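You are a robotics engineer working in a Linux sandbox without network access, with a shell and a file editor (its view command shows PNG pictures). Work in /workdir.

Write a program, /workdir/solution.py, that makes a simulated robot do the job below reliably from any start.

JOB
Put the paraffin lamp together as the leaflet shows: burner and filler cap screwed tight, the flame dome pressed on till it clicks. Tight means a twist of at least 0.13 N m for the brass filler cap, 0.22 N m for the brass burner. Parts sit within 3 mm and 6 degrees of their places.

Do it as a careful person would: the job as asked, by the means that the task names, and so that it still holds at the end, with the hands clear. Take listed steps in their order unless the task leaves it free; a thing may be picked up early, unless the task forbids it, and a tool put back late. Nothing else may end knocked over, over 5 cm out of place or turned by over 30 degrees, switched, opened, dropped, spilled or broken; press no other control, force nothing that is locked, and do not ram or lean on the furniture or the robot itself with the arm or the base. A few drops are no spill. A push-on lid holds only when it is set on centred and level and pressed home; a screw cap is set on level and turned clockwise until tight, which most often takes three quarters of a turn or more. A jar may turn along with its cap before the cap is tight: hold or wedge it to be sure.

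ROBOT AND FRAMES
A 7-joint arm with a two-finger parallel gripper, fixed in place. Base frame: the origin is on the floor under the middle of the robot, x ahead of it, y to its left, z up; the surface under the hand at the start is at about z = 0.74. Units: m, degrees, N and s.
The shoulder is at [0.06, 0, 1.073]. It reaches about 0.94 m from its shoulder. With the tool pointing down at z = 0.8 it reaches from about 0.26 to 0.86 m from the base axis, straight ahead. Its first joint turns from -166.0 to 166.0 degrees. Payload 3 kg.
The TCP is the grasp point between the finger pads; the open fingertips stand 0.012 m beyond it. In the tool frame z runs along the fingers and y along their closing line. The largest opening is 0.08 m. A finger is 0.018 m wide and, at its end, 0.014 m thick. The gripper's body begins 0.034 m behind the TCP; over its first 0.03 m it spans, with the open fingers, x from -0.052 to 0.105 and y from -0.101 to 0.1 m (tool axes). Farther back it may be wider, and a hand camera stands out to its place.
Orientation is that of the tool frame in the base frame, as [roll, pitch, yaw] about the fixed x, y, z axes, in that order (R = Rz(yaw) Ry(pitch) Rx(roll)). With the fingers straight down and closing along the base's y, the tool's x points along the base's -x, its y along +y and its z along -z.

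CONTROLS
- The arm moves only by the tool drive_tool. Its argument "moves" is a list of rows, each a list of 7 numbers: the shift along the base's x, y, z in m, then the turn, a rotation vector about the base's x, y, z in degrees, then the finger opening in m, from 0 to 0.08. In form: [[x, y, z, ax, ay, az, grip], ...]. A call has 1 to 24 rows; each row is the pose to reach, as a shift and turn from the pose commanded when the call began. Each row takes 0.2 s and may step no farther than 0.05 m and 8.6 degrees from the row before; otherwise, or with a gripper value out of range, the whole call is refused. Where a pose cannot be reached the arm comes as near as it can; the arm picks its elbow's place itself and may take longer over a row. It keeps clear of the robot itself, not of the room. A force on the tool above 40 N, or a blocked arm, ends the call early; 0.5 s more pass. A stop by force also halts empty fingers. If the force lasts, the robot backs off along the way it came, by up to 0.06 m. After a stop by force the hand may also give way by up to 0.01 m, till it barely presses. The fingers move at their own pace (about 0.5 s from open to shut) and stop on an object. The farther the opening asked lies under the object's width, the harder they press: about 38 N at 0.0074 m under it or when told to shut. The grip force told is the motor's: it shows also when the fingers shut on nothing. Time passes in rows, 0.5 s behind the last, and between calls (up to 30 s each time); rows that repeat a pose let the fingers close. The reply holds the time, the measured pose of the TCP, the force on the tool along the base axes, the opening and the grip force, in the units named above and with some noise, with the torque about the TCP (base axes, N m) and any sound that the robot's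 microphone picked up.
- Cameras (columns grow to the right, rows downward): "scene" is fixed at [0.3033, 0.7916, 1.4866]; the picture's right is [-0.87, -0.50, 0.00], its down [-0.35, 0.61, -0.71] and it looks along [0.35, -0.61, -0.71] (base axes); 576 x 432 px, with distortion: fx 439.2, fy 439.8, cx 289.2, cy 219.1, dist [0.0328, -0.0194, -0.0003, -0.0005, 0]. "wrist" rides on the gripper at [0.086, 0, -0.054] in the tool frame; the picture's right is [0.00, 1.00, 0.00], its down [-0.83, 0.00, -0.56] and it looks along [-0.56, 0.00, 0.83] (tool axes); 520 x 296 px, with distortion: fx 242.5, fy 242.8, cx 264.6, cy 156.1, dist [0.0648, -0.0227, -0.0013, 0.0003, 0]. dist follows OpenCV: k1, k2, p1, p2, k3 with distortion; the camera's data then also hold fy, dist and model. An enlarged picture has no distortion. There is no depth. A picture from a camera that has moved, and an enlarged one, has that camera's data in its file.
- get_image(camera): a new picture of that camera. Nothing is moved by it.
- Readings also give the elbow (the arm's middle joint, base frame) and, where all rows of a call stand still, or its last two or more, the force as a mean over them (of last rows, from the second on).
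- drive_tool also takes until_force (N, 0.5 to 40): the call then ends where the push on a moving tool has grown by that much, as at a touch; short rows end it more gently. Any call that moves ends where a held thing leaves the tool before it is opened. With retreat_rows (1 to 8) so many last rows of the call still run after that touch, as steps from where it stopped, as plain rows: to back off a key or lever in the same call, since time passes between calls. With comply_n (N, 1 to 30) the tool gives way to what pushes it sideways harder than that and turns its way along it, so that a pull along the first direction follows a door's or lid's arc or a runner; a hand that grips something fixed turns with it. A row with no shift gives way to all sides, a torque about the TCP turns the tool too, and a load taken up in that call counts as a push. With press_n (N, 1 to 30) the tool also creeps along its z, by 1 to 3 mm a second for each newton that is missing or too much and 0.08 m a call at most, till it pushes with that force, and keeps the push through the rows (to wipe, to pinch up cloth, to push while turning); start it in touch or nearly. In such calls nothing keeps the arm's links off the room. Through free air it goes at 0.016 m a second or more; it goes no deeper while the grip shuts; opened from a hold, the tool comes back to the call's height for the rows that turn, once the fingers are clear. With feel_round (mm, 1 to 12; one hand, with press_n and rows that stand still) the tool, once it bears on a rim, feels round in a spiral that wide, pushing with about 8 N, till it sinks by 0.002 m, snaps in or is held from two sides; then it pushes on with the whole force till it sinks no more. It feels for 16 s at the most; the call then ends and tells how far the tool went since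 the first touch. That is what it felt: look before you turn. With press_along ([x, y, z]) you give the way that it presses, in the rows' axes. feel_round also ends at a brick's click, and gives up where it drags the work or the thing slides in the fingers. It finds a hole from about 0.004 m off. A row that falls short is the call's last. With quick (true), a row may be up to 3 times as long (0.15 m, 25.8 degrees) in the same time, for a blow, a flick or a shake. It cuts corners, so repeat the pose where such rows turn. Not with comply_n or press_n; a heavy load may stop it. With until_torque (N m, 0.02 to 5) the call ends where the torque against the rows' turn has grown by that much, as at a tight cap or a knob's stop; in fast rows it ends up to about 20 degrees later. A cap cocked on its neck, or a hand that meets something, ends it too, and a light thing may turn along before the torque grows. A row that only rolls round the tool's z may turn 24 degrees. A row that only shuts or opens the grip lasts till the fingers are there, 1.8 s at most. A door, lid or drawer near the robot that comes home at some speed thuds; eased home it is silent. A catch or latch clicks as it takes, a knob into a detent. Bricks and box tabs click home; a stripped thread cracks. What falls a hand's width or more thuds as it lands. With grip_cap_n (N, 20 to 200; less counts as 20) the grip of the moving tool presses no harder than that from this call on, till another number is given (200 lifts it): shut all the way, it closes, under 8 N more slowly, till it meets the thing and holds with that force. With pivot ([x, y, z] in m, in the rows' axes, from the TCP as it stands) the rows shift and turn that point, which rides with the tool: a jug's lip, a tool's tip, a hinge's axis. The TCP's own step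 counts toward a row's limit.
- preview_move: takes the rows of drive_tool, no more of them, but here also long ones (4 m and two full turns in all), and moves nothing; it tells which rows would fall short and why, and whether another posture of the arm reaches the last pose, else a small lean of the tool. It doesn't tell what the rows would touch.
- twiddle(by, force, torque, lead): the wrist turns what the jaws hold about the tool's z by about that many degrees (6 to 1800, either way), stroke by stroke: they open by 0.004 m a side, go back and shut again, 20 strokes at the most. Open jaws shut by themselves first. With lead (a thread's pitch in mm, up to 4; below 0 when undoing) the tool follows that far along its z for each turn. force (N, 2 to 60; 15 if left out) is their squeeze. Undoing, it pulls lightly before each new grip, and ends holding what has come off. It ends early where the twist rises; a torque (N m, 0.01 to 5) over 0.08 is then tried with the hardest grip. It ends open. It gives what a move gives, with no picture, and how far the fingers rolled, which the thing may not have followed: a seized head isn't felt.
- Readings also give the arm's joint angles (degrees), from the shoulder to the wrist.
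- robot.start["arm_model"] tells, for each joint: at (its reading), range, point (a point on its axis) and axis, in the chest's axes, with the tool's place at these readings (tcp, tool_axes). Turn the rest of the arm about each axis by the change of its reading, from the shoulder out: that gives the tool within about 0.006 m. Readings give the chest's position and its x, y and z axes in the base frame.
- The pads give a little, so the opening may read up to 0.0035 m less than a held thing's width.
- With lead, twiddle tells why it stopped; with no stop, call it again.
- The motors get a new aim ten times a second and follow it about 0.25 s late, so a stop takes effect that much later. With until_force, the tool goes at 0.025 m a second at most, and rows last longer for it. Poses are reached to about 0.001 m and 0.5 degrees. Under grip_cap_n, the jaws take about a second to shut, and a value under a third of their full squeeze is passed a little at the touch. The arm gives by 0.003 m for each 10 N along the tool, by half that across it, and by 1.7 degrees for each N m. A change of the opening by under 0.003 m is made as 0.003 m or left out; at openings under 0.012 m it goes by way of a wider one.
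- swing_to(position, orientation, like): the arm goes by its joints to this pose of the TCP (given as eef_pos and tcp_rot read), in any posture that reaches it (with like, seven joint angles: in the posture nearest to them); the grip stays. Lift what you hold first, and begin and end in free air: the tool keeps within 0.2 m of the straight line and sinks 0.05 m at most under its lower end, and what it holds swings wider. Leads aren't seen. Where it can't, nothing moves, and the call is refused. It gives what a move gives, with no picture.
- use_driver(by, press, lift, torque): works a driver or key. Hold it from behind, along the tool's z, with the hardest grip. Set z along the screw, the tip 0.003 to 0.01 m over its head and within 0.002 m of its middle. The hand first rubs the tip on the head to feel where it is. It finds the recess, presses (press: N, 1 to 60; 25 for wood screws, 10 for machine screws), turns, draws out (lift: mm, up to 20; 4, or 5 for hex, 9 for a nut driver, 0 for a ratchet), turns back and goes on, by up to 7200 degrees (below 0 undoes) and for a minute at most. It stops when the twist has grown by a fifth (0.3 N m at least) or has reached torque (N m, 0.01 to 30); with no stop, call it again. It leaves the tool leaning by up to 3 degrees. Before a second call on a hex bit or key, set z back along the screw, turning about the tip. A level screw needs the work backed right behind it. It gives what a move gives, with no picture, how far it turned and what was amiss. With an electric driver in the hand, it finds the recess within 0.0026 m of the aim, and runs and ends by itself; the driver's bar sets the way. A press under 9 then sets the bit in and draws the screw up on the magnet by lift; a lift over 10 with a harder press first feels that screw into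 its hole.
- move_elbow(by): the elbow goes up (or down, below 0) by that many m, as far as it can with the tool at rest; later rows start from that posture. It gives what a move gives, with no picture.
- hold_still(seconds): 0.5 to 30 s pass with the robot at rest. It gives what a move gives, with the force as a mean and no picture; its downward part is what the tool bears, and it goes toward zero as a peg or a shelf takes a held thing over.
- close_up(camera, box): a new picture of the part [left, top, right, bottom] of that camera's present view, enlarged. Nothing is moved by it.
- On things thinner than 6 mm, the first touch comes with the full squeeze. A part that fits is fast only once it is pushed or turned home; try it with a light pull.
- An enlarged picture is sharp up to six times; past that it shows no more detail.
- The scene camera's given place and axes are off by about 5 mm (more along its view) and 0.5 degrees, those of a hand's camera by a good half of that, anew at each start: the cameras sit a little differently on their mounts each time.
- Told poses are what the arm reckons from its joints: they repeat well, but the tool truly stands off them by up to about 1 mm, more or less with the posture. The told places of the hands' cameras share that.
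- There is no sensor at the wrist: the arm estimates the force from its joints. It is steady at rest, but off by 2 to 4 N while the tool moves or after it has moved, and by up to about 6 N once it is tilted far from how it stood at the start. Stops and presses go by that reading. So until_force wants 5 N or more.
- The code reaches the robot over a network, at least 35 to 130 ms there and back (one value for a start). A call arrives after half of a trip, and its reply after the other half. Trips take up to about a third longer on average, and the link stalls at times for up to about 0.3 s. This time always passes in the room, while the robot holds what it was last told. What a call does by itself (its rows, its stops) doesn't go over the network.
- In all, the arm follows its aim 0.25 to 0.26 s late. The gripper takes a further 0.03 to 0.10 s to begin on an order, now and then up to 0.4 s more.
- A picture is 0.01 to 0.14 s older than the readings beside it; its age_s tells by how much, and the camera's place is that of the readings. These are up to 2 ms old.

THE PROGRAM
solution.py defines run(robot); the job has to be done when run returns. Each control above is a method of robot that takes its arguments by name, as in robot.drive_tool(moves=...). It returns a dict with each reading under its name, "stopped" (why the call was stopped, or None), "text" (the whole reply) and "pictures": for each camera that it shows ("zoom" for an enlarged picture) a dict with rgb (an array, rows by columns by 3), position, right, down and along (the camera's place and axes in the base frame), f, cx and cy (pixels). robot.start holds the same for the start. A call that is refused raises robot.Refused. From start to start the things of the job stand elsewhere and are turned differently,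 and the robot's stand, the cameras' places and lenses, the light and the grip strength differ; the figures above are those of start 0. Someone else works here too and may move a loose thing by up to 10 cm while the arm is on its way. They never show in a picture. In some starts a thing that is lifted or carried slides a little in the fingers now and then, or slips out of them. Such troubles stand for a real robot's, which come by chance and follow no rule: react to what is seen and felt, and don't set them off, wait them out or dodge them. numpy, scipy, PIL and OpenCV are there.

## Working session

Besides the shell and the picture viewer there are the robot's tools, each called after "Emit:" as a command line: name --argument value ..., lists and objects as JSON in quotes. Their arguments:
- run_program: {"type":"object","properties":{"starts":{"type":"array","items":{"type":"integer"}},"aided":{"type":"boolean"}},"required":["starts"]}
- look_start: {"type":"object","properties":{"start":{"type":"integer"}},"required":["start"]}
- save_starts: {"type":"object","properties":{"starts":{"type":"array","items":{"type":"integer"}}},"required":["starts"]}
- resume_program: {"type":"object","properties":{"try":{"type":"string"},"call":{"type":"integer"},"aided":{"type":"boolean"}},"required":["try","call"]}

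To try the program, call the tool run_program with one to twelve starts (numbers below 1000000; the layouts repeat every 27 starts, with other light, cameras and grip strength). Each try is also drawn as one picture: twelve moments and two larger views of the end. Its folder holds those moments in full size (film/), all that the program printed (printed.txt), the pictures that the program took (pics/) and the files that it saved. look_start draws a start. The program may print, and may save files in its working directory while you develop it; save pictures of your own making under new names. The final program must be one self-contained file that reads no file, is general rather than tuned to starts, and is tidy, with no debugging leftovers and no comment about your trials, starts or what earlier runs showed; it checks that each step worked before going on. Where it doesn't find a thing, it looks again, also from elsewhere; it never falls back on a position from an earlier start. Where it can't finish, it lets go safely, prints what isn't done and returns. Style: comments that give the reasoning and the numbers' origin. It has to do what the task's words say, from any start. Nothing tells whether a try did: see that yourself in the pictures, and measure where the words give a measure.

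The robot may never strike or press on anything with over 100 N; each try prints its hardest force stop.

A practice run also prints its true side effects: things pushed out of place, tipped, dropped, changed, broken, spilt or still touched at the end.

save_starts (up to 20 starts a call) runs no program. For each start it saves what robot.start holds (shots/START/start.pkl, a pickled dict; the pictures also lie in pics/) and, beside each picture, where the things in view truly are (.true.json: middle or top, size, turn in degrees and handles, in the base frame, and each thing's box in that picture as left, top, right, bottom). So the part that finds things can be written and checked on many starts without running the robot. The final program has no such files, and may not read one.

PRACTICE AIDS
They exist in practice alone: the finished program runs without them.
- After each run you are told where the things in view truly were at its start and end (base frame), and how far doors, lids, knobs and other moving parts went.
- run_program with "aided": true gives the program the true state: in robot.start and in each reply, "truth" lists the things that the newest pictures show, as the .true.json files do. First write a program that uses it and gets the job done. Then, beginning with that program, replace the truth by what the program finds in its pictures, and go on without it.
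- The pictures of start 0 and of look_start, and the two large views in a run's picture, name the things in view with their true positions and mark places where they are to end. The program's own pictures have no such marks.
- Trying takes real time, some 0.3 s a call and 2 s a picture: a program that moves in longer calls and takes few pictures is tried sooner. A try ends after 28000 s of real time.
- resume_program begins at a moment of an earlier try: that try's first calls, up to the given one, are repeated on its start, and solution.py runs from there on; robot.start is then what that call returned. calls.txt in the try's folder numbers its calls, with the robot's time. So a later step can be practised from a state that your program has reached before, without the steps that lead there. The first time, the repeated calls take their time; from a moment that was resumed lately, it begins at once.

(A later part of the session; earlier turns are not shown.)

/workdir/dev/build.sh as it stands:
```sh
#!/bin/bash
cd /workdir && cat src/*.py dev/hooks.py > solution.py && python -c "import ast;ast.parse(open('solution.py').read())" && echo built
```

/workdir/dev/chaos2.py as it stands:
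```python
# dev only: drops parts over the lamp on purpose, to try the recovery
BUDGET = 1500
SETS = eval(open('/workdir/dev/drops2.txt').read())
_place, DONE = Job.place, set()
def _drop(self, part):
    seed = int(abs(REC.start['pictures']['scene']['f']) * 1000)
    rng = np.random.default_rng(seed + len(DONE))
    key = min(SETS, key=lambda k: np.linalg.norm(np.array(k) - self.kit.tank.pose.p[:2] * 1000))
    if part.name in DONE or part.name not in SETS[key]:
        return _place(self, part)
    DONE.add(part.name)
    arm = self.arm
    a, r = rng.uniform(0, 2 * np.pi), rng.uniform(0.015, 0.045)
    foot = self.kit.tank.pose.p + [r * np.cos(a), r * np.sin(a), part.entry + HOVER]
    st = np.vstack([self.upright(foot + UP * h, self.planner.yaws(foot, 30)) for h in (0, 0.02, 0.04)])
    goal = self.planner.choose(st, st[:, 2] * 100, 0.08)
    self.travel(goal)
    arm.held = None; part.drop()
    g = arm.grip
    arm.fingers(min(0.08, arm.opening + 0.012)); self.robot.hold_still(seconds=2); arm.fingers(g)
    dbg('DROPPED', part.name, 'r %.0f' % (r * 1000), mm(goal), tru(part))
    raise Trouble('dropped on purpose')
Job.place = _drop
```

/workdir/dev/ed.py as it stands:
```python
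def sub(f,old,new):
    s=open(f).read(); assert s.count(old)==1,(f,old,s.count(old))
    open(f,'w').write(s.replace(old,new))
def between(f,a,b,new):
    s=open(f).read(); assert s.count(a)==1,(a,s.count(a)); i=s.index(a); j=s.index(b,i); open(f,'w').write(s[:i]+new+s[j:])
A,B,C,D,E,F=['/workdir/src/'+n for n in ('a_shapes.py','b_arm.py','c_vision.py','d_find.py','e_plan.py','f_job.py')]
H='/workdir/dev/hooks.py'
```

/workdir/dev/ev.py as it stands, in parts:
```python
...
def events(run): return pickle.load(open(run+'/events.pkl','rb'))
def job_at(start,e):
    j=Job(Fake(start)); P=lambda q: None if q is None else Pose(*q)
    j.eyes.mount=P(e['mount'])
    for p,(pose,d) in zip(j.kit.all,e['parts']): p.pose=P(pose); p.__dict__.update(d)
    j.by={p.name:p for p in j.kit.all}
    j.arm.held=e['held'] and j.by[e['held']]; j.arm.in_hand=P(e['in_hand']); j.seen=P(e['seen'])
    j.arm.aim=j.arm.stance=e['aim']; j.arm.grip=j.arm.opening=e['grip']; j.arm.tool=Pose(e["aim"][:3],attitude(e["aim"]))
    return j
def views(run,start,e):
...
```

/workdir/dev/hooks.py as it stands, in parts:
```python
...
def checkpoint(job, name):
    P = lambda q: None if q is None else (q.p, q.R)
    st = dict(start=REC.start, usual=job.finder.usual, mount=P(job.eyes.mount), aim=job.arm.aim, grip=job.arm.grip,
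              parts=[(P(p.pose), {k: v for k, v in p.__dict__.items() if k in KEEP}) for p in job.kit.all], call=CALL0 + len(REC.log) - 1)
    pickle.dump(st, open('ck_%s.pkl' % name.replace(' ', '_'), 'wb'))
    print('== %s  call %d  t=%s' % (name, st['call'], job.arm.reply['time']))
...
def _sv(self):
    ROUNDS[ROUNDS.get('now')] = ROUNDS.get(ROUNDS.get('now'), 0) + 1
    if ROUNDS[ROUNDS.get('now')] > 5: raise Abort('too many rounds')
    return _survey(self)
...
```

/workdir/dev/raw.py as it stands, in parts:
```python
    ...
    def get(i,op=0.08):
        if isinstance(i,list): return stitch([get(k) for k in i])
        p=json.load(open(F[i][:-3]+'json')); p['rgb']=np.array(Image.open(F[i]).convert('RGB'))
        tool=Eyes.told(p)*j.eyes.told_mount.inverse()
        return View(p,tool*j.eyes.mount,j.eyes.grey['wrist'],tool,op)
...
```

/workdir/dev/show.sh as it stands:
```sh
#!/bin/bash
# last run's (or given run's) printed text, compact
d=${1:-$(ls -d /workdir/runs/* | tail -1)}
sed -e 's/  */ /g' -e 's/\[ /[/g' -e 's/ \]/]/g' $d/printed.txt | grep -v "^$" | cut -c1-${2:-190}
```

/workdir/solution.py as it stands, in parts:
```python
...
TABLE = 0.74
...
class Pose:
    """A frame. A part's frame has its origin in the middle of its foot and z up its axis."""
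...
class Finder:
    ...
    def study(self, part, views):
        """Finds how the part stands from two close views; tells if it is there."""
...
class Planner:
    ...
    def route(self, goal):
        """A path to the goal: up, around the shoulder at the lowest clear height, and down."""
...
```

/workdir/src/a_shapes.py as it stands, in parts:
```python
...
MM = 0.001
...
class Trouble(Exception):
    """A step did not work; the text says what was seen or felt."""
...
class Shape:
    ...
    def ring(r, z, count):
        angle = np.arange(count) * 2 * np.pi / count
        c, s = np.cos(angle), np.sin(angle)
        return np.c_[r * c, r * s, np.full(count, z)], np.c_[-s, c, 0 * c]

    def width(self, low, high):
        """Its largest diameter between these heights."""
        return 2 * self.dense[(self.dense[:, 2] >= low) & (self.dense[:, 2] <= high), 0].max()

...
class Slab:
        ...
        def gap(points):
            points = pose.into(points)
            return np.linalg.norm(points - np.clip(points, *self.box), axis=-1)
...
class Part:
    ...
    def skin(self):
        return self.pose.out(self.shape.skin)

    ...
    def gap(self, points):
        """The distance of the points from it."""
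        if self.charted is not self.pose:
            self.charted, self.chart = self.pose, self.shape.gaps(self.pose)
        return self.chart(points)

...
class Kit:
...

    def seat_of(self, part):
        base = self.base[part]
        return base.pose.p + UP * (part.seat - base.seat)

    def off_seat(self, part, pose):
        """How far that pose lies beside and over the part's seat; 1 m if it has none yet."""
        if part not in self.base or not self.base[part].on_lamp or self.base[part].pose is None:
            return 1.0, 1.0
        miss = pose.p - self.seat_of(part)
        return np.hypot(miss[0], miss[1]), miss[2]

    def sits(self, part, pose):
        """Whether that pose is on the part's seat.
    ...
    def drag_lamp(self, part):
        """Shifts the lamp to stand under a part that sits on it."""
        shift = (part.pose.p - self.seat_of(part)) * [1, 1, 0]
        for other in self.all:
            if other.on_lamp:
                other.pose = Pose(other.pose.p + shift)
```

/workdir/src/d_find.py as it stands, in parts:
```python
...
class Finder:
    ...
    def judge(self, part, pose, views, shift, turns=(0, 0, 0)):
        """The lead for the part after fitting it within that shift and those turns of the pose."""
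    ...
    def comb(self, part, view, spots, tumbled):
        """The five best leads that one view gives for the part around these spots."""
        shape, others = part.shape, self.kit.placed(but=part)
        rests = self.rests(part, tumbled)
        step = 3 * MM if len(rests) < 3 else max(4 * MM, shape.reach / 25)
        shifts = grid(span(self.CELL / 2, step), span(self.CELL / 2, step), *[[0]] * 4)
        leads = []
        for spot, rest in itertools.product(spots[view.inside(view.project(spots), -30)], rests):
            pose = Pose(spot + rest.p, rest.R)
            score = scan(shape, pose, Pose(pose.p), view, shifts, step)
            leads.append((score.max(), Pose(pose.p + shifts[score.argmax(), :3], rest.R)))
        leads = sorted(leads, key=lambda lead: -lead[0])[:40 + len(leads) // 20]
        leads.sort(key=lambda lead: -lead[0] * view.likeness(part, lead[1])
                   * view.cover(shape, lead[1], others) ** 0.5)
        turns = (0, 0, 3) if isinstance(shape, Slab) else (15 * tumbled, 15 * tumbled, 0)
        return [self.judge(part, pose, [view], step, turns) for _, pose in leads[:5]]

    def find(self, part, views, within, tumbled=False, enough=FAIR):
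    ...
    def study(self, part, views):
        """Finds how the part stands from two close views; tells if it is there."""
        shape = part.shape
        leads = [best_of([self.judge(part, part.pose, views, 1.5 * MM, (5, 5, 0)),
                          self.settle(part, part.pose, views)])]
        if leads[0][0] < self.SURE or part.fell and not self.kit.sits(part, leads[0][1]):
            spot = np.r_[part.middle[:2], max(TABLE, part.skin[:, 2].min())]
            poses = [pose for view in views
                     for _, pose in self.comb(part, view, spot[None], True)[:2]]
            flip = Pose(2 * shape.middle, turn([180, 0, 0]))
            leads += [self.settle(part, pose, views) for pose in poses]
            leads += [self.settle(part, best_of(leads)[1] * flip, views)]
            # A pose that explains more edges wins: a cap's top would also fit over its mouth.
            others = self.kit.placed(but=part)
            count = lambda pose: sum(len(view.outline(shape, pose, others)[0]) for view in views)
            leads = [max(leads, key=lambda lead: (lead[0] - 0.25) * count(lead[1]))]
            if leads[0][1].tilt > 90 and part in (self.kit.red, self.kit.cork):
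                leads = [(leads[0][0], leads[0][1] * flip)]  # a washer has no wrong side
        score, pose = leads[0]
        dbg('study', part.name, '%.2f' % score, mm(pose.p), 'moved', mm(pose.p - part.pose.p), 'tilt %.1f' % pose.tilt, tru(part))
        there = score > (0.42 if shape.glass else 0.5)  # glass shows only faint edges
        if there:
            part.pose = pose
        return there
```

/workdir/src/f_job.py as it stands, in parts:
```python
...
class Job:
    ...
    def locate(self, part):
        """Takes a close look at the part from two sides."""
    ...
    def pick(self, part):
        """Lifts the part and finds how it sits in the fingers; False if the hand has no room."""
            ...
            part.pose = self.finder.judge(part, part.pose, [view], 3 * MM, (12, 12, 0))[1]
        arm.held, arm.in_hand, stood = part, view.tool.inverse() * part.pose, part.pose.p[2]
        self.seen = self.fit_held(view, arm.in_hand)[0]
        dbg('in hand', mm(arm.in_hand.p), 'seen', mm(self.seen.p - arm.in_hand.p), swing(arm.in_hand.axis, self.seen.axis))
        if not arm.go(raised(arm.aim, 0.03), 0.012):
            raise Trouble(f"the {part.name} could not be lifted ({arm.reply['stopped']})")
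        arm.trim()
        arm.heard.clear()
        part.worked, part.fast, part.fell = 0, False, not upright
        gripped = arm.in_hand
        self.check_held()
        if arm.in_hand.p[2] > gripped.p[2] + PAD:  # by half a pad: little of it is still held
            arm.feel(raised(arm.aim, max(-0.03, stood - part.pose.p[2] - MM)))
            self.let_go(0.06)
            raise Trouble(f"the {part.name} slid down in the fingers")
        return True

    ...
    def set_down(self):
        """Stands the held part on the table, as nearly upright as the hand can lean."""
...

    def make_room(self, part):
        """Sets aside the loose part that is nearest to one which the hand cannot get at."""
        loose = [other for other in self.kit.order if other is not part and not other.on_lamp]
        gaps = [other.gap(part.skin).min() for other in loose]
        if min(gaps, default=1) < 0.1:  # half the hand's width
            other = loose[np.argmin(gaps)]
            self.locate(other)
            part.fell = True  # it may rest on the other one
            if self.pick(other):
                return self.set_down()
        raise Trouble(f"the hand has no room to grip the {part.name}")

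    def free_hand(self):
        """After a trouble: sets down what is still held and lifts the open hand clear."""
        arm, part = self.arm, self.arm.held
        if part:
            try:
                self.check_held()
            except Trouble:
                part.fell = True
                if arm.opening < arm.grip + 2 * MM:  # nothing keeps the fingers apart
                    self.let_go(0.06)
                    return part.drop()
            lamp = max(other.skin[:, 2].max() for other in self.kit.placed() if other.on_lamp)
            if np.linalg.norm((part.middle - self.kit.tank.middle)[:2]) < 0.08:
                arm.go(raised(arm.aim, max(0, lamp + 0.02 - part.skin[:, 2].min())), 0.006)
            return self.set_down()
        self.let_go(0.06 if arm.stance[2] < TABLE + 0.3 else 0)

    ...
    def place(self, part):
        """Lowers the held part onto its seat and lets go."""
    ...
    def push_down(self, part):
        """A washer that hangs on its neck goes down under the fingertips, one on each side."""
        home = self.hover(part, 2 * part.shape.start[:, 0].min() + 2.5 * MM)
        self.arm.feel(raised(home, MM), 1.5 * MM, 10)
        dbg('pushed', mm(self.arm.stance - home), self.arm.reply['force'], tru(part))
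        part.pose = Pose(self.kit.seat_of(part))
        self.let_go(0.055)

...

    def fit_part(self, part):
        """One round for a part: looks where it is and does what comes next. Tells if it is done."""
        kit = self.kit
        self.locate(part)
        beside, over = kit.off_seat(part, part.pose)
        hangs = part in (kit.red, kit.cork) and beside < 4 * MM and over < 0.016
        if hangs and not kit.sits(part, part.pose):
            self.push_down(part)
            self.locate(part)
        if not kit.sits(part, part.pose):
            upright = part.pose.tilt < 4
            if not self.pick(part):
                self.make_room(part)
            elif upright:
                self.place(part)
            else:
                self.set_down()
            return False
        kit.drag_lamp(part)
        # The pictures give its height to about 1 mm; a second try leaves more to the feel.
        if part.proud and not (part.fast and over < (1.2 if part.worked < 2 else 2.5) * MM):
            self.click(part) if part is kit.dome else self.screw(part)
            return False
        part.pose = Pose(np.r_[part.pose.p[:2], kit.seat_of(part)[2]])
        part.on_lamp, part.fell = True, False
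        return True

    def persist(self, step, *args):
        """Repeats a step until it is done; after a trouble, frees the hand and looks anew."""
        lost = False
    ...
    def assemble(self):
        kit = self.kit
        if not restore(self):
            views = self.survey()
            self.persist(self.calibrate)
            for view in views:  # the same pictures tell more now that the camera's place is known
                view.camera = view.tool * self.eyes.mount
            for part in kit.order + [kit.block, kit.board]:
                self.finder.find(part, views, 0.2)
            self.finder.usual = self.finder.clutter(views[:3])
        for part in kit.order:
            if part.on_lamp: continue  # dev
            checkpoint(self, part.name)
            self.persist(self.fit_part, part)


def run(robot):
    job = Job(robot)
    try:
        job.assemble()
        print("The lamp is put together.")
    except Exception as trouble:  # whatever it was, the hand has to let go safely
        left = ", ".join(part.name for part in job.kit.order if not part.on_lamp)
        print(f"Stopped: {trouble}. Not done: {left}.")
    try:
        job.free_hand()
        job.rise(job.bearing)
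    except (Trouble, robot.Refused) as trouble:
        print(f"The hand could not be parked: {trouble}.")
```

View /workdir/dev/m1.png

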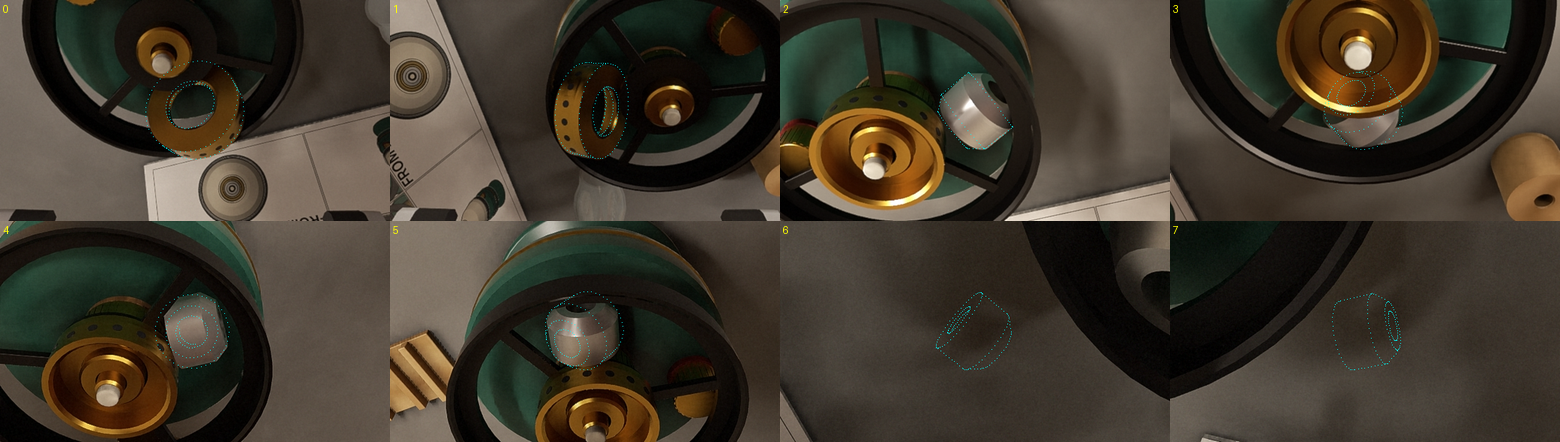

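```bash
cd /workdir && python - <<'EOF'
import sys; sys.path.insert(0,'dev')
from ed import *
between(F,"    def make_room(self","    def free_hand(",'''    def set_aside(self, other, part):
        """Takes the other part out of the way of one that the hand cannot get at."""
        other.on_lamp = False
        self.locate(other)
        if not self.pick(other):
            raise Trouble(f"the hand has no room to grip the {part.name}")
        part.fell = True  # it may have rested on the other one
        self.set_down()

    def make_room(self, part):
        """Sets aside the loose part that is nearest, if it is within half the hand's width."""
        loose = [other for other in self.kit.order if other is not part and not other.on_lamp]
        gaps = [other.gap(part.skin).min() for other in loose]
        if min(gaps, default=1) > 0.1:
            raise Trouble(f"the hand has no room to grip the {part.name}")
        self.set_aside(loose[np.argmin(gaps)], part)

''')
between(F,"    def fit_part(self","        kit.drag_lamp(part)",'''    def fit_part(self, part):
        """One round for a part: looks where it is and does what comes next. Tells if it is done."""
        kit = self.kit
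        # What has fallen between the ring's spokes is hard to see, and cannot be gripped there.
        covers = kit.covers(part)
        unseen = covers and part.fell and len(part.missed) > 1
        if not unseen:
            self.locate(part)
        beside, over = kit.off_seat(part, part.pose)
        sunk = covers and part.skin[:, 2].min() < kit.ring.pose.p[2] - 2 * MM
        if unseen or sunk and beside < kit.ring.shape.radius:
            self.set_aside(covers[0], part)
            return False
        hangs = part in (kit.red, kit.cork) and beside < 4 * MM and over < 0.016
        if hangs and not kit.sits(part, part.pose):
            self.push_down(part)
            self.locate(part)
        due = part is kit.to_do()[0]
        if not (due and kit.sits(part, part.pose)):
            upright = part.pose.tilt < 4
            if not self.pick(part):
                self.make_room(part)
            elif upright and due:
                self.place(part)
            else:
                self.set_down()
                return not due  # what had to come off goes back on first
            return False
''')
sub(F,'''        for part in kit.order:
            if part.on_lamp: continue  # dev
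            checkpoint(self, part.name)
            self.persist(self.fit_part, part)
''','''        for _ in range(2 * len(kit.order)):  # some parts may have to be fitted more than once
            checkpoint(self, kit.to_do()[0].name)
            self.persist(self.fit_part, kit.to_do()[0])
            if not kit.to_do():
                return
        raise Trouble("parts had to come off too often")
''')
sub(F,'part.name for part in job.kit.order if not part.on_lamp)','part.name for part in job.kit.to_do())')
sub(F,"loose = [other for other in self.kit.order if other is not part and not other.on_lamp]","loose = [other for other in self.kit.to_do() if other is not part]")
sub(F,"part.worked, part.fast, part.fell = 0, False, not upright","part.worked, part.fast, part.fell, part.missed = 0, False, not upright, []")
sub(A,'''    def seat_of(self, part):''','''    def to_do(self):
        return [part for part in self.order if not part.on_lamp]

    def covers(self, part):
        """The loose parts on the lamp that this one can fall beneath, the uppermost first."""
        above = {self.holder: [self.ring], self.dome: [self.holder, self.ring]}.get(part, [])
        return [other for other in above if self.sits(other, other.pose)]

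    def seat_of(self, part):''')
sub(D,'''            poses = [pose for view in views
                     for _, pose in self.comb(part, view, spot[None], True)[:2]]
''','''            poses = [pose for view in views
                     for _, pose in self.comb(part, view, spot[None], True)[:3]]
''')
sub(D,'''        return [self.judge(part, pose, [view], step, turns) for _, pose in leads[:5]]
''','''        leads = [self.judge(part, pose, [view], step, turns) for _, pose in leads[:5]]
        return sorted(leads, key=lambda lead: -lead[0])
''')
EOF
grep -n "def sits" -A 12 src/a_shapes.py | head -5; cat dev/mkck.py; for r in 1 3 10 13; do grep -n hold_still runs/046_start$r/calls.txt | tail -1; done
```

```text
356:    def sits(self, part, pose):
357-        """Whether that pose is on the part's seat.
358-
359-        The fits have under 1 mm of play, so a part that is down and level but stands to one side
360-        only shows that the lamp has been dragged.
"""mkck.py run ckname call [index x y z]: a checkpoint for another call, hand empty"""
import sys,pickle,numpy as np
run,name,call=sys.argv[1:4]
ck=pickle.load(open('%s/ck_%s.pkl'%(run,name),'rb'))
ck['call']=int(call); ck['aim']=None; ck['grip']=0.08
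for p in ck['parts']: p[1].pop('doubted',None)
if len(sys.argv)>4:
    k=int(sys.argv[4]); ck['parts'][k]=((np.array(list(map(float,sys.argv[5:8]))),np.eye(3)),ck['parts'][k][1])
pickle.dump(ck,open('/workdir/dev/ck.pkl','wb')); open('/workdir/dev/resume.txt','w').write('/workdir/dev/ck.pkl')
621:621 770.5 s hold_still
676:676 814.3 s hold_still
702:702 793.9 s hold_still
739:739 838.7 s hold_still
```

```bash
cd /workdir && cat > dev/drops2.txt <<'EOF'
{(681,216): ['chimney holder','flame dome','glass chimney'],
 (572,171): ['chimney holder','flame dome','shade'],
 (636,78): ['chimney holder','flame dome'],
 (600,239): ['chimney holder','flame dome','shade']}
EOF
sed -i 's/rng.uniform(0.015, 0.045)/rng.uniform(0.015, 0.036)/' dev/chaos2.py && sed -i "s/ROUNDS.get('now')\] > 5/ROUNDS.get('now')] > 6/" dev/hooks.py && python dev/dry.py 1 2>&1 | tail -2 | cut -c1-150; cat > /tmp/t5.py <<'EOF'
import sys; sys.path.insert(0,'/workdir/dev')
from raw import *
class Done(Exception): pass
for r,name,after in ((1,'chimney holder',622),(10,'flame dome',703),(3,'flame dome',677),(13,'flame dome',740)):
    run='runs/046_start%d'%r; start,E=events(run)
    e=[x for x in E if x['kind']=='study' and x['last']>after][r==13]
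    j=job_at(start,e); get=views(run,start,e); part=j.by[name]; kit=j.kit
    print('==',r,j.finder.study(part,[get(i) for i in e['args'][1][1]]))
    def travel(goal): j.planner.route(goal); raise Done
    j.travel=travel
    for o in kit.covers(part):
        o.on_lamp=False
        try: print(o.name,j.pick(o))
        except Done: print(o.name,'ok')
        o.pose=Pose([0.4,-0.3,TABLE])
EOF
python /tmp/t5.py; dev/build.sh && cat dev/chaos2.py >> solution.py
```

```text
L1 rows 1998 cpu 32 j6 20 |  | red: hid 0 gap 9 yaw -80 lean 0 | cap: hid 0 gap 37 yaw 10 lean 13, sweep 310 | tube: hid 0 gap 22 yaw -10 lean 8 | cor
study chimney holder 0.77 [712.1 224.7 852. ] moved [ 0.6  1.  -0.2] tilt 119.2 
== 1 True
grasp shade ring [675.3 150.1 862.6 179.4   0.    0. ] opening 17 width 3
shade ring ok
study flame dome 0.82 [643.5 112.2 835.5] moved [  7.1 -14.3   1.6] tilt 90.3 
== 10 True
grasp chimney holder [634.   77.8 861.7  77.7   0.    0. ] opening 70 width 56
chimney holder ok
grasp shade ring [699.7  63.5 862.4  77.7   0.    0. ] opening 17 width 3
shade ring ok
study flame dome 0.38 [533.  167.1 844.4] moved [-2.3 -8.4 14.9] tilt 151.2 
== 3 False
grasp chimney holder [569.8 170.7 861.9 -11.5  -0.    0. ] opening 70 width 56
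chimney holder ok
grasp shade ring [611.7 118.1 862.6  38.5   0.    0. ] opening 17 width 3
shade ring ok
study flame dome 0.41 [643.5 262.8 855.9] moved [ 8.1 -4.9 -5. ] tilt 43.2 
== 13 False
grasp chimney holder [598.  239.4 861.7  64.    0.    0. ] opening 70 width 56
chimney holder ok
grasp shade ring [614.2 174.2 862.4 194.    0.    0. ] opening 17 width 3
shade ring ok
built
```

Emit:
run_program --starts '[1,3,10,13]' --aided true

```text
start 1: the program ran to its end; ended at 1523 s after 1311 calls; force stops 0; side effects: none; picture: runs/047_start1/film.png
truly, at the start (base frame, m): paraffin lamp tank middle [0.681, 0.216, 0.787], turned -142.0 degrees; small red washer middle [0.539, 0.288, 0.742], turned -102.0 degrees; wick tube middle [0.555, 0.087, 0.777], turned 80.0 degrees; cork washer middle [0.451, 0.115, 0.756], turned -52.0 degrees; shade ring middle [0.762, -0.024, 0.747], turned -172.0 degrees; chimney holder middle [0.626, 0.361, 0.748], turned 98.0 degrees; glass chimney middle [0.716, 0.388, 0.81], turned 149.0 degrees; lamp shade middle [0.668, -0.213, 0.789], turned -40.0 degrees; brass filler cap middle [0.521, -0.108, 0.748], turned -44.0 degrees; brass burner middle [0.622, 0.457, 0.757], turned -155.0 degrees; steel flame dome middle [0.583, 0.536, 0.751], turned 53.0 degrees; washer board middle [0.466, 0.095, 0.747], turned -52.0 degrees
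truly, at the end (base frame, m): paraffin lamp tank middle [0.681, 0.215, 0.787], turned -142.0 degrees; shade ring middle [0.681, 0.215, 0.851], turned 171.0 degrees; chimney holder middle [0.681, 0.215, 0.856], turned 75.0 degrees; glass chimney middle [0.752, 0.59, 0.765], turned 50.0 degrees; lamp shade middle [0.668, -0.213, 0.789], turned -40.0 degrees; brass filler cap middle [0.639, 0.183, 0.832], turned 7.0 degrees; brass burner middle [0.681, 0.215, 0.841], turned 162.0 degrees; steel flame dome middle [0.681, 0.215, 0.869], turned -19.0 degrees; washer board middle [0.466, 0.095, 0.747], turned -52.0 degrees

start 3: the program ran to its end; ended at 1710 s after 1501 calls; force stops 0; side effects: none; picture: runs/047_start3/film.png
truly, at the start (base frame, m): paraffin lamp tank middle [0.572, 0.171, 0.787], turned 76.0 degrees; small red washer middle [0.769, -0.135, 0.742], turned -138.0 degrees; wick tube middle [0.704, 0.439, 0.777], turned -70.0 degrees; cork washer middle [0.609, 0.026, 0.756], turned -76.0 degrees; shade ring middle [0.773, 0.033, 0.747], turned -13.0 degrees; chimney holder middle [0.753, 0.3, 0.748], turned 165.0 degrees; glass chimney middle [0.614, 0.656, 0.81], turned 4.0 degrees; lamp shade middle [0.714, -0.271, 0.789], turned 35.0 degrees; brass filler cap middle [0.578, -0.138, 0.748], turned 47.0 degrees; brass burner middle [0.633, 0.425, 0.757], turned 17.0 degrees; steel flame dome middle [0.61, 0.517, 0.751], turned -12.0 degrees; washer board middle [0.615, 0.002, 0.747], turned -76.0 degrees
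truly, at the end (base frame, m): paraffin lamp tank middle [0.571, 0.171, 0.787], turned 78.0 degrees; small red washer middle [0.581, 0.223, 0.822], turned -3.0 degrees; wick tube middle [0.571, 0.171, 0.831], turned -15.0 degrees; cork washer middle [0.57, 0.171, 0.822], turned -79.0 degrees; shade ring middle [0.571, 0.171, 0.851], turned 38.0 degrees; chimney holder middle [0.57, 0.171, 0.856], turned 147.0 degrees; glass chimney middle [0.442, 0.229, 0.772], turned -106.0 degrees; lamp shade middle [0.444, 0.227, 0.787], turned 74.0 degrees; brass filler cap middle [0.582, 0.223, 0.832], turned 52.0 degrees; brass burner middle [0.571, 0.171, 0.841], turned -24.0 degrees; steel flame dome middle [0.558, 0.174, 0.873], turned -44.0 degrees

start 10: the program ran to its end; ended at 1053 s after 866 calls; force stops 0; side effects: none; picture: runs/047_start10/film.png
truly, at the start (base frame, m): paraffin lamp tank middle [0.636, 0.078, 0.787], turned -84.0 degrees; small red washer middle [0.462, 0.087, 0.742], turned -114.0 degrees; wick tube middle [0.712, 0.204, 0.777], turned 64.0 degrees; cork washer middle [0.492, -0.094, 0.756], turned -75.0 degrees; shade ring middle [0.734, -0.118, 0.747], turned 16.0 degrees; chimney holder middle [0.34, 0.279, 0.748], turned 41.0 degrees; glass chimney middle [0.656, 0.396, 0.81], turned -40.0 degrees; lamp shade middle [0.712, -0.322, 0.789], turned -135.0 degrees; brass filler cap middle [0.539, -0.282, 0.748], turned 90.0 degrees; brass burner middle [0.644, 0.23, 0.757], turned 164.0 degrees; steel flame dome middle [0.432, 0.171, 0.751], turned -110.0 degrees; wick block middle [0.53, 0.25, 0.763], turned -90.0 degrees; washer board middle [0.499, -0.118, 0.747], turned -75.0 degrees
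truly, at the end (base frame, m): paraffin lamp tank middle [0.636, 0.077, 0.787], turned -83.0 degrees; shade ring middle [0.635, 0.077, 0.851], turned -42.0 degrees; glass chimney middle [0.636, 0.077, 0.922], turned 1.0 degrees; lamp shade middle [0.636, 0.078, 0.897], turned -141.0 degrees; wick block middle [0.53, 0.25, 0.763], turned -90.0 degrees

start 13: the program ran to its end; ended at 1633 s after 1554 calls; force stops 0; side effects: none; picture: runs/047_start13/film.png
truly, at the start (base frame, m): paraffin lamp tank middle [0.6, 0.239, 0.787], turned 166.0 degrees; small red washer middle [0.831, 0.205, 0.742], turned 74.0 degrees; wick tube middle [0.381, 0.316, 0.777], turned -12.0 degrees; cork washer middle [0.52, 0.053, 0.756], turned -75.0 degrees; shade ring middle [0.7, 0.044, 0.747], turned 92.0 degrees; chimney holder middle [0.658, 0.511, 0.748], turned -54.0 degrees; glass chimney middle [0.339, 0.471, 0.81], turned -160.0 degrees; lamp shade middle [0.702, -0.175, 0.789], turned -3.0 degrees; brass filler cap middle [0.433, -0.096, 0.748], turned 43.0 degrees; brass burner middle [0.438, 0.203, 0.757], turned -51.0 degrees; steel flame dome middle [0.505, 0.62, 0.751], turned -132.0 degrees; washer board middle [0.527, 0.029, 0.747], turned -75.0 degrees
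truly, at the end (base frame, m): paraffin lamp tank middle [0.599, 0.239, 0.787], turned 166.0 degrees; cork washer middle [0.599, 0.239, 0.822], turned -65.0 degrees; shade ring middle [0.598, 0.24, 0.854], turned 98.0 degrees; chimney holder middle [0.598, 0.241, 0.859], turned -24.0 degrees; glass chimney middle [0.568, 0.296, 0.91], turned -136.0 degrees; lamp shade middle [0.486, 0.43, 0.81], turned 60.0 degrees; brass filler cap middle [0.548, 0.252, 0.832], turned 145.0 degrees; brass burner middle [0.599, 0.239, 0.841], turned -19.0 degrees; steel flame dome middle [0.599, 0.239, 0.869], turned -109.0 degrees; wick block middle [0.534, 0.397, 0.763], turned -89.0 degrees
```

```bash
cd /workdir; for d in runs/047_start*; do echo "#### $d"; dev/show.sh $d 190 | sed -n '/== chimney holder/,$p' | grep -E "DROPPED|Looking|Stopped|==|Trace|Error|real [0-9]|set down|released|MOVED|lamp is|heard|grasp" | cut -c1-170; done
```

```text
#### runs/047_start1
== chimney holder call 403 t=547.9
#409/225 grasp chimney holder [626.7 361.6 753.5 -27.5 -0. 0.] opening 70 width 56
Looking again: the chimney holder slipped out of the fingers.
#465/246 grasp chimney holder [627.7 363.6 753.4 152.6 0. 0.] opening 70 width 56
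#483/255 DROPPED chimney holder r 25 [698.5 233.9 907.9 150.2 -0.1 -0.1] T[720,212] y97 t45 z815
Looking again: dropped on purpose.
#577/277 grasp shade ring [668.3 149.6 861.7 169.1 0. 0.] opening 17 width 3
#591/286 set down shade ring [746. 23.4 758.2 -78.8 -1.6 -0.1]
#595/286 released tilt 0.1 over 3.3 T[680,14] y22 t0 z740
#604/304 grasp chimney holder [723.4 212.6 852. 176.3 0. 0.] opening 70 width 56
#616/311 set down chimney holder [385.2 265.9 760.6 139.2 0. 40.]
#619/311 released tilt 5.1 over -1.7 T[386,265] y64 t4 z740
== shade ring call 622 t=783.0
#629/315 grasp shade ring [746.6 27.7 757.6 -78.7 -0. 0.] opening 17 width 3
== chimney holder call 663 t=835.1
#669/359 grasp chimney holder [386.9 266.3 755.1 49.1 0. 13.] opening 70 width 56
== flame dome call 699 t=884.9
#705/389 grasp flame dome [583.9 536.2 759.5 115.7 0. 0.] opening 46 width 32
#723/398 DROPPED flame dome r 28 [664.4 193.1 913.5 117.8 -0. 0.1] T[691,173] y-25 t90 z813
Looking again: dropped on purpose.
#773/420 grasp chimney holder [682. 215.7 861.9 -60.9 -0. 0.] opening 70 width 56
#787/429 set down chimney holder [679.9 13.6 756.2 -48.7 0. 5.]
#790/429 released tilt 5.0 over -1.4 T[680,14] y88 t3 z739
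#805/451 grasp shade ring [682.7 282.6 861.7 -0.9 -0. 0.] opening 17 width 3
#819/460 set down shade ring [361.5 328.5 778.5 19.3 0. 15.]
Looking again: the shade ring slipped out of the fingers.
#864/478 grasp flame dome [689.2 167.6 838.8 65. 0. 8.] opening 46 width 32
#876/485 set down flame dome [511.9 -86.6 775. 59.2 0. 65.]
#879/485 released tilt 32.8 over 7.2 T[512,-87] y-73 t33 z745
== shade ring call 882 t=1092.5
#889/503 grasp shade ring [445.4 263.6 757.3 89.7 0. 4.] opening 17 width 3
== chimney holder call 922 t=1145.9
#928/547 grasp chimney holder [680.2 14.9 753.5 81.4 0. 0.] opening 70 width 56
== flame dome call 959 t=1195.5
#965/591 grasp flame dome [518.6 -77.8 760.7 0.4 0. 13.] opening 46 width 32
 #1001 drive_tool t=1257.0 p=[0.6817, 0.2155, 0.8926] F=[-1.1, -0.6, 3.7] o=0.0 g=24.1 | heard: snap
== glass chimney call 1010 t=1268.0
#1016/625 grasp glass chimney [716.2 388.3 864.7 0.6 0. 0.] opening 52 width 38
 #1034 hold_still t=1296.4 p=[0.6501, 0.2302, 1.0253] F=[1.2, -0.2, 0.7] o=0.0502 g=0.1 | heard: thud
 #1034 MOVED glass chimney [0.721, 0.302, 0.857] t120 -> [0.752, 0.59, 0.765] t95, tcp [0.6501, 0.2302, 1.0253] t=1296.4
#1035/634 DROPPED glass chimney r 34 [650.2 230.3 1024.9 1.3 -0. -0.] T[752,590] y50 t95 z726
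Looking again: dropped on purpose.
Looking again: the hand has no room to grip the glass chimney.
Looking again: the hand has no room to grip the glass chimney.
Looking again: the hand has no room to grip the glass chimney.
Looking again: the hand has no room to grip the glass chimney.
Looking again: the hand has no room to grip the glass chimney.
Looking again: the hand has no room to grip the glass chimney.
Stopped: too many rounds. Not done: glass chimney, shade.
real 2217 s, cpu 332 s {'drive_tool': (395, 922), 'close_up': (820, 515), 'move_elbow': (2, 2), 'drive_tool/until_force': (82, 237), 'drive_tool/press_n': (9, 132), 'hold
#### runs/047_start10
== chimney holder call 452 t=546.3
#458/219 grasp chimney holder [339.8 279.1 755.7 54.9 0. 19.] opening 70 width 56
#476/228 DROPPED chimney holder r 21 [624.8 61. 909.4 46.1 0.1 19.2] T[596,70] y54 t43 z813
Looking again: dropped on purpose.
#527/250 grasp shade ring [613.7 141.4 861.5 17.7 0. 0.] opening 17 width 3
 #539 MOVED chimney holder [0.596, 0.069, 0.845] t43 -> [0.594, 0.074, 0.841] t30, tcp [0.6132, 0.1412, 0.8913] t=634.4
#541/259 set down shade ring [776.9 -121.7 758.8 -90.3 -1.1 -0.5]
#544/259 released tilt 0.1 over -1.8 T[710,-117] y-11 t1 z740
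#552/277 grasp chimney holder [589.8 74.5 847.7 3.5 0. 0.] opening 70 width 56
#564/284 set down chimney holder [664.4 265.3 762.5 -56.3 0. 20.]
#567/284 released tilt 11.9 over -0.8 T[665,266] y-4 t10 z738
== shade ring call 570 t=691.9
#577/288 grasp shade ring [776.7 -116.6 757.4 89.8 0. 0.] opening 17 width 3
== chimney holder call 610 t=735.8
#616/332 grasp chimney holder [663.9 264.9 753.6 123.7 0. 0.] opening 70 width 56
== flame dome call 649 t=783.6
#655/362 grasp flame dome [431.1 171.4 761.8 34.8 0. 13.] opening 46 width 32
#671/371 DROPPED flame dome r 18 [631.3 96. 915.1 49.5 -0. 13.] T[625,116] y-162 t90 z841
Looking again: dropped on purpose.
#714/389 grasp flame dome [622.1 121.7 866.7 -71.9 -0. 8.] opening 46 width 32
#727/396 set down flame dome [709.5 -117.2 775. -120.2 0. 65.]
#730/396 released tilt 31.7 over 8.3 T[710,-117] y-165 t32 z745
#739/414 grasp flame dome [703.5 -134.3 758.9 68.2 0. 0.] opening 46 width 32
 #774 drive_tool t=937.9 p=[0.6346, 0.0774, 0.8922] F=[-3.1, -0.7, 3.7] o=0.0 g=22.5 | heard: snap
== glass chimney call 783 t=948.4
#788/448 grasp glass chimney [654.4 395.6 864.3 3.6 0. 0.] opening 52 width 38
== shade call 820 t=991.8
#826/478 grasp shade [712.4 -319.1 832.5 63.7 0. 60.] opening 71 width 57
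The lamp is put together.
real 1589 s, cpu 220 s {'drive_tool': (297, 687), 'close_up': (485, 285), 'drive_tool/until_force': (73, 222), 'move_elbow': (1, 1), 'drive_tool/press_n': (8, 102), 'hold
#### runs/047_start13
== chimney holder call 467 t=560.8
#473/222 grasp chimney holder [657.5 511.3 753.4 110.6 0. 0.] opening 70 width 56
#491/231 DROPPED chimney holder r 22 [581.5 225.4 907.9 123.3 -0. -0.2] T[569,220] y-44 t54 z811
Looking again: dropped on purpose.
#541/253 grasp shade ring [638.8 293. 861.1 143.9 0. 0.] opening 17 width 3
 #553 MOVED chimney holder [0.569, 0.219, 0.847] t52 -> [0.565, 0.217, 0.848] t62, tcp [0.6389, 0.293, 0.8914] t=649.9
#555/262 set down shade ring [760.5 120. 758.6 136.1 1.4 -0.4]
 #556 MOVED chimney holder [0.567, 0.218, 0.848] t58 -> [0.571, 0.22, 0.846] t48, tcp [0.7604, 0.1201, 0.7988] t=654.1
#558/262 released tilt 0.3 over -1.4 T[716,70] y102 t0 z740
#569/280 grasp chimney holder [566. 216.9 852.7 33.2 0. 0.] opening 70 width 56
#581/287 set down chimney holder [390.4 259.7 760.6 78.1 0. 40.]
#584/287 released tilt 8.3 over -1.0 T[390,260] y20 t7 z739
== shade ring call 587 t=704.2
#592/291 grasp shade ring [761. 118.7 756.8 -43.9 -0. 0.] opening 17 width 3
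== chimney holder call 625 t=750.1
#632/335 grasp chimney holder [390.1 261.4 754.8 58.3 0. 13.] opening 70 width 56
== flame dome call 663 t=796.9
#670/365 grasp flame dome [504.8 620.4 759.3 124.4 0. 0.] opening 46 width 32
#690/374 DROPPED flame dome r 34 [624.2 259.9 913.5 124.6 0.2 -0.2] T[629,269] y127 t90 z819
Looking again: dropped on purpose.
Looking again: the flame dome is not where it was.
#875/414 grasp chimney holder [598.2 239.7 861.2 4. 0. 0.] opening 70 width 56
#889/423 set down chimney holder [716. 70. 754.1 16.1 0. 0.]
#892/423 released tilt 0.2 over 0.1 T[717,70] y38 t0 z740
#909/445 grasp shade ring [602.9 172.7 861. 4. 0. 0.] opening 17 width 3
#923/454 set down shade ring [420.7 220.7 776.7 20.1 0. 15.]
#926/454 released tilt 15.2 over -1.8 T[397,284] y-165 t15 z738
#935/472 grasp flame dome [621.3 262.4 839.9 43.7 0. 19.] opening 46 width 32
Looking again: the flame dome is not where it was.
Looking again: the flame dome is not where it was.
#1075/509 grasp flame dome [636.5 273.6 838.1 217. 0. -24.] opening 46 width 32
#1087/516 set down flame dome [465.6 520.8 765.2 -27.9 0. 45.]
#1092/516 released tilt 19.8 over -0.5 T[466,521] y-32 t19 z740
== shade ring call 1095 t=1186.0
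#1101/534 grasp shade ring [404.3 349.2 756.6 170.3 0. 0.] opening 17 width 3
== chimney holder call 1133 t=1237.6
#1139/564 grasp chimney holder [716.2 70.2 753.5 136.1 0. 0.] opening 70 width 56
== flame dome call 1170 t=1281.8
#1176/608 grasp flame dome [466.3 519.4 759.1 152. 0. 0.] opening 46 width 32
 #1213 drive_tool t=1338.0 p=[0.5982, 0.2388, 0.8934] F=[-3.0, 0.8, 4.0] o=0.0 g=23.8 | heard: snap
== glass chimney call 1222 t=1348.6
#1228/642 grasp glass chimney [338.2 471.8 864.2 29.5 0. 0.] opening 52 width 38
== shade call 1260 t=1391.5
#1266/672 grasp shade [701.5 -173.2 832.4 54.7 0. 60.] opening 71 width 57
 #1282 MOVED shade ring [0.599, 0.24, 0.851] t0 -> [0.599, 0.24, 0.854] t9, tcp [0.5822, 0.2719, 1.1091] t=1420.2
 #1282 MOVED chimney holder [0.599, 0.24, 0.856] t0 -> [0.598, 0.241, 0.859] t10, tcp [0.5822, 0.2719, 1.1091] t=1420.2
 #1282 MOVED glass chimney [0.598, 0.241, 0.922] t0 -> [0.569, 0.296, 0.91] t60, tcp [0.5822, 0.2719, 1.1091] t=1420.2
 #1283 MOVED lamp shade [0.464, 0.44, 0.819] t70 -> [0.486, 0.43, 0.81] t82, tcp [0.5822, 0.2719, 1.1092] t=1422.8
#1284/681 DROPPED shade r 27 [582.6 271.9 1109.5 97.1 0.1 60.1] T[486,430] y60 t82 z714
Looking again: dropped on purpose.
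Looking again: the hand has no room to grip the shade.
Looking again: the hand has no room to grip the shade.
Looking again: the hand has no room to grip the shade.
Looking again: the hand has no room to grip the shade.
Looking again: the hand has no room to grip the shade.
Looking again: the hand has no room to grip the shade.
Stopped: too many rounds. Not done: shade.
real 2460 s, cpu 426 s {'drive_tool': (437, 1032), 'close_up': (1011, 577), 'move_elbow': (10, 10), 'drive_tool/until_force': (85, 243), 'drive_tool/press_n': (8, 101), '
#### runs/047_start3
== chimney holder call 402 t=528.2
#407/213 grasp chimney holder [752.1 299.3 753.6 103.4 0. 0.] opening 70 width 56
 #423 MOVED shade ring [0.571, 0.172, 0.851] t0 -> [0.571, 0.171, 0.855] t13, tcp [0.5377, 0.1643, 0.9077] t=553.3
#425/222 DROPPED chimney holder r 30 [538.1 164.4 907.7 89. -0.2 0.1] T[532,163] y144 t21 z834
Looking again: dropped on purpose.
#474/244 grasp shade ring [590.2 106.6 867.8 19.2 0. 0.] opening 17 width 3
 #484 MOVED chimney holder [0.532, 0.162, 0.856] t22 -> [0.529, 0.161, 0.872] t15, tcp [0.5902, 0.1068, 0.8972] t=620.8
#486/251 set down shade ring [413.8 200.3 760.2 18.6 0.7 12.1]
 #487 MOVED chimney holder [0.529, 0.161, 0.872] t15 -> [0.349, 0.255, 0.784] t5, tcp [0.4138, 0.2007, 0.8004] t=625.4
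 #488 MOVED chimney holder [0.349, 0.255, 0.784] t5 -> [0.348, 0.254, 0.754] t3, tcp [0.4135, 0.2001, 0.7668] t=628.2
#489/251 released tilt 0.3 over 0.7 T[386,261] y75 t0 z740
Looking again: the chimney holder is not where it was.
Looking again: the chimney holder is not where it was.
#630/305 grasp chimney holder [348.4 254.6 759.2 91.4 0. 13.] opening 70 width 56
 #643 MOVED shade ring [0.388, 0.256, 0.747] t0 -> [0.388, 0.256, 0.774] t1, tcp [0.3486, 0.2544, 0.7888] t=778.1
#645/314 set down chimney holder [455.3 451. 755.6 88.6 0.1 12.9]
 #646 MOVED shade ring [0.388, 0.256, 0.774] t1 -> [0.494, 0.451, 0.781] t1, tcp [0.4546, 0.4509, 0.7955] t=781.7
 #647 MOVED shade ring [0.494, 0.451, 0.781] t1 -> [0.496, 0.451, 0.748] t1, tcp [0.4559, 0.4513, 0.7612] t=784.5
#648/314 released tilt 0.1 over 4.5 T[457,451] y148 t0 z744
== shade ring call 651 t=790.9
Looking again: the shade ring is not where it was.
#699/350 grasp shade ring [500. 518.3 757.7 176. 0. 0.] opening 17 width 3
 #711 MOVED chimney holder [0.46, 0.449, 0.752] t0 -> [0.461, 0.448, 0.781] t1, tcp [0.5004, 0.5179, 0.7884] t=858.3
 #714 MOVED chimney holder [0.461, 0.448, 0.781] t1 -> [0.576, 0.207, 0.904] t2, tcp [0.6331, 0.1499, 0.9127] t=864.3
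 #718 MOVED chimney holder [0.576, 0.207, 0.904] t2 -> [0.576, 0.208, 0.885] t0, tcp [0.6333, 0.1506, 0.8921] t=867.5
 #721 MOVED chimney holder [0.576, 0.208, 0.885] t0 -> [0.576, 0.208, 0.87] t0, tcp [0.634, 0.1507, 0.8771] t=871.3
 #722 MOVED chimney holder [0.576, 0.208, 0.87] t0 -> [0.577, 0.21, 0.861] t11, tcp [0.6339, 0.1507, 0.8619] t=874.1
== chimney holder call 731 t=884.7
Looking again: the chimney holder is not where it was.
#825/412 grasp chimney holder [576.7 210.2 868.4 80.7 0. 0.] opening 70 width 56
#838/419 set down chimney holder [454.1 336.9 756. 170.6 0.7 -15.8]
#841/419 released tilt 0.1 over 1.3 T[451,338] y137 t1 z740
#850/437 grasp chimney holder [451.5 337.7 754.4 30.8 0. 8.] opening 70 width 56
== flame dome call 880 t=1043.1
#887/467 grasp flame dome [609.5 516.8 759.4 113.3 0. 0.] opening 46 width 32
#905/476 DROPPED flame dome r 17 [583.1 165.8 912.7 117.5 -0.1 0.1] T[598,145] y42 t94 z813
Looking again: dropped on purpose.
#955/498 grasp chimney holder [569.3 171.2 861.5 128.6 0. 0.] opening 70 width 56
#969/507 set down chimney holder [440.1 327.2 758.6 50.6 0. 10.]
#972/507 released tilt 10.1 over 0.3 T[439,326] y87 t10 z738
#988/529 grasp shade ring [633.6 193.2 862. 108.6 0. 0.] opening 17 width 3
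#1002/538 set down shade ring [512.7 -30.1 776.6 148.6 0. -15.]
#1005/538 released tilt 15.6 over -1.7 T[472,-83] y5 t15 z732
#1014/556 grasp flame dome [605.4 140.2 839.1 130.6 0. -24.] opening 46 width 32
#1027/563 set down flame dome [512.7 479.5 766.4 116.6 0. 45.]
#1030/563 released tilt 20.7 over 0.1 T[512,480] y-15 t21 z737
== shade ring call 1033 t=1237.2
#1039/581 grasp shade ring [536.4 -84. 757. -91.4 -0. 0.] opening 17 width 3
== chimney holder call 1072 t=1291.1
#1078/625 grasp chimney holder [438.4 326.2 753.5 0.8 0. 0.] opening 70 width 56
== flame dome call 1109 t=1339.6
#1114/669 grasp flame dome [511.9 480.6 759.4 86.8 0. 0.] opening 46 width 32
 #1151 drive_tool t=1396.0 p=[0.57, 0.1716, 0.8929] F=[-1.1, -1.7, 3.0] o=0.0 g=26.9 | heard: snap
== glass chimney call 1159 t=1406.3
#1165/703 grasp glass chimney [612.5 654.5 866.8 229.8 0. 19.] opening 52 width 38
== shade call 1200 t=1461.1
#1208/733 grasp shade [714.5 -269. 833.1 57.5 0. 60.] opening 71 width 57
 #1225 drive_tool t=1491.0 p=[0.5892, 0.1669, 1.1095] F=[0.1, -2.8, 1.8] o=0.0687 g=0.1 | heard: pop
 #1225 MOVED glass chimney [0.569, 0.172, 0.922] t0 -> [0.494, 0.198, 0.896] t81, tcp [0.5892, 0.1669, 1.1095] t=1491.0
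 #1225 MOVED steel flame dome [0.571, 0.171, 0.869] t0 -> [0.557, 0.173, 0.88] t73, tcp [0.5892, 0.1669, 1.1095] t=1491.0
 #1226 MOVED glass chimney [0.494, 0.198, 0.896] t81 -> [0.442, 0.229, 0.772] t94, tcp [0.5892, 0.1669, 1.1095] t=1493.6
 #1226 MOVED lamp shade [0.497, 0.197, 0.879] t57 -> [0.444, 0.227, 0.787] t118, tcp [0.5892, 0.1669, 1.1095] t=1493.6
 #1226 MOVED steel flame dome [0.557, 0.173, 0.88] t73 -> [0.558, 0.174, 0.873] t40, tcp [0.5892, 0.1669, 1.1095] t=1493.6
#1227/742 DROPPED shade r 22 [589.5 167.1 1109.4 57.3 0.1 60.1] T[444,227] y74 t118 z697
Looking again: dropped on purpose.
Looking again: the hand has no room to grip the shade.
Looking again: the hand has no room to grip the shade.
Looking again: the hand has no room to grip the shade.
Looking again: the hand has no room to grip the shade.
Looking again: the hand has no room to grip the shade.
Looking again: the hand has no room to grip the shade.
Stopped: too many rounds. Not done: shade.
real 2526 s, cpu 453 s {'drive_tool': (437, 1059), 'close_up': (963, 563), 'drive_tool/until_force': (88, 270), 'move_elbow': (2, 2), 'drive_tool/press_n': (8, 99), 'hold
```

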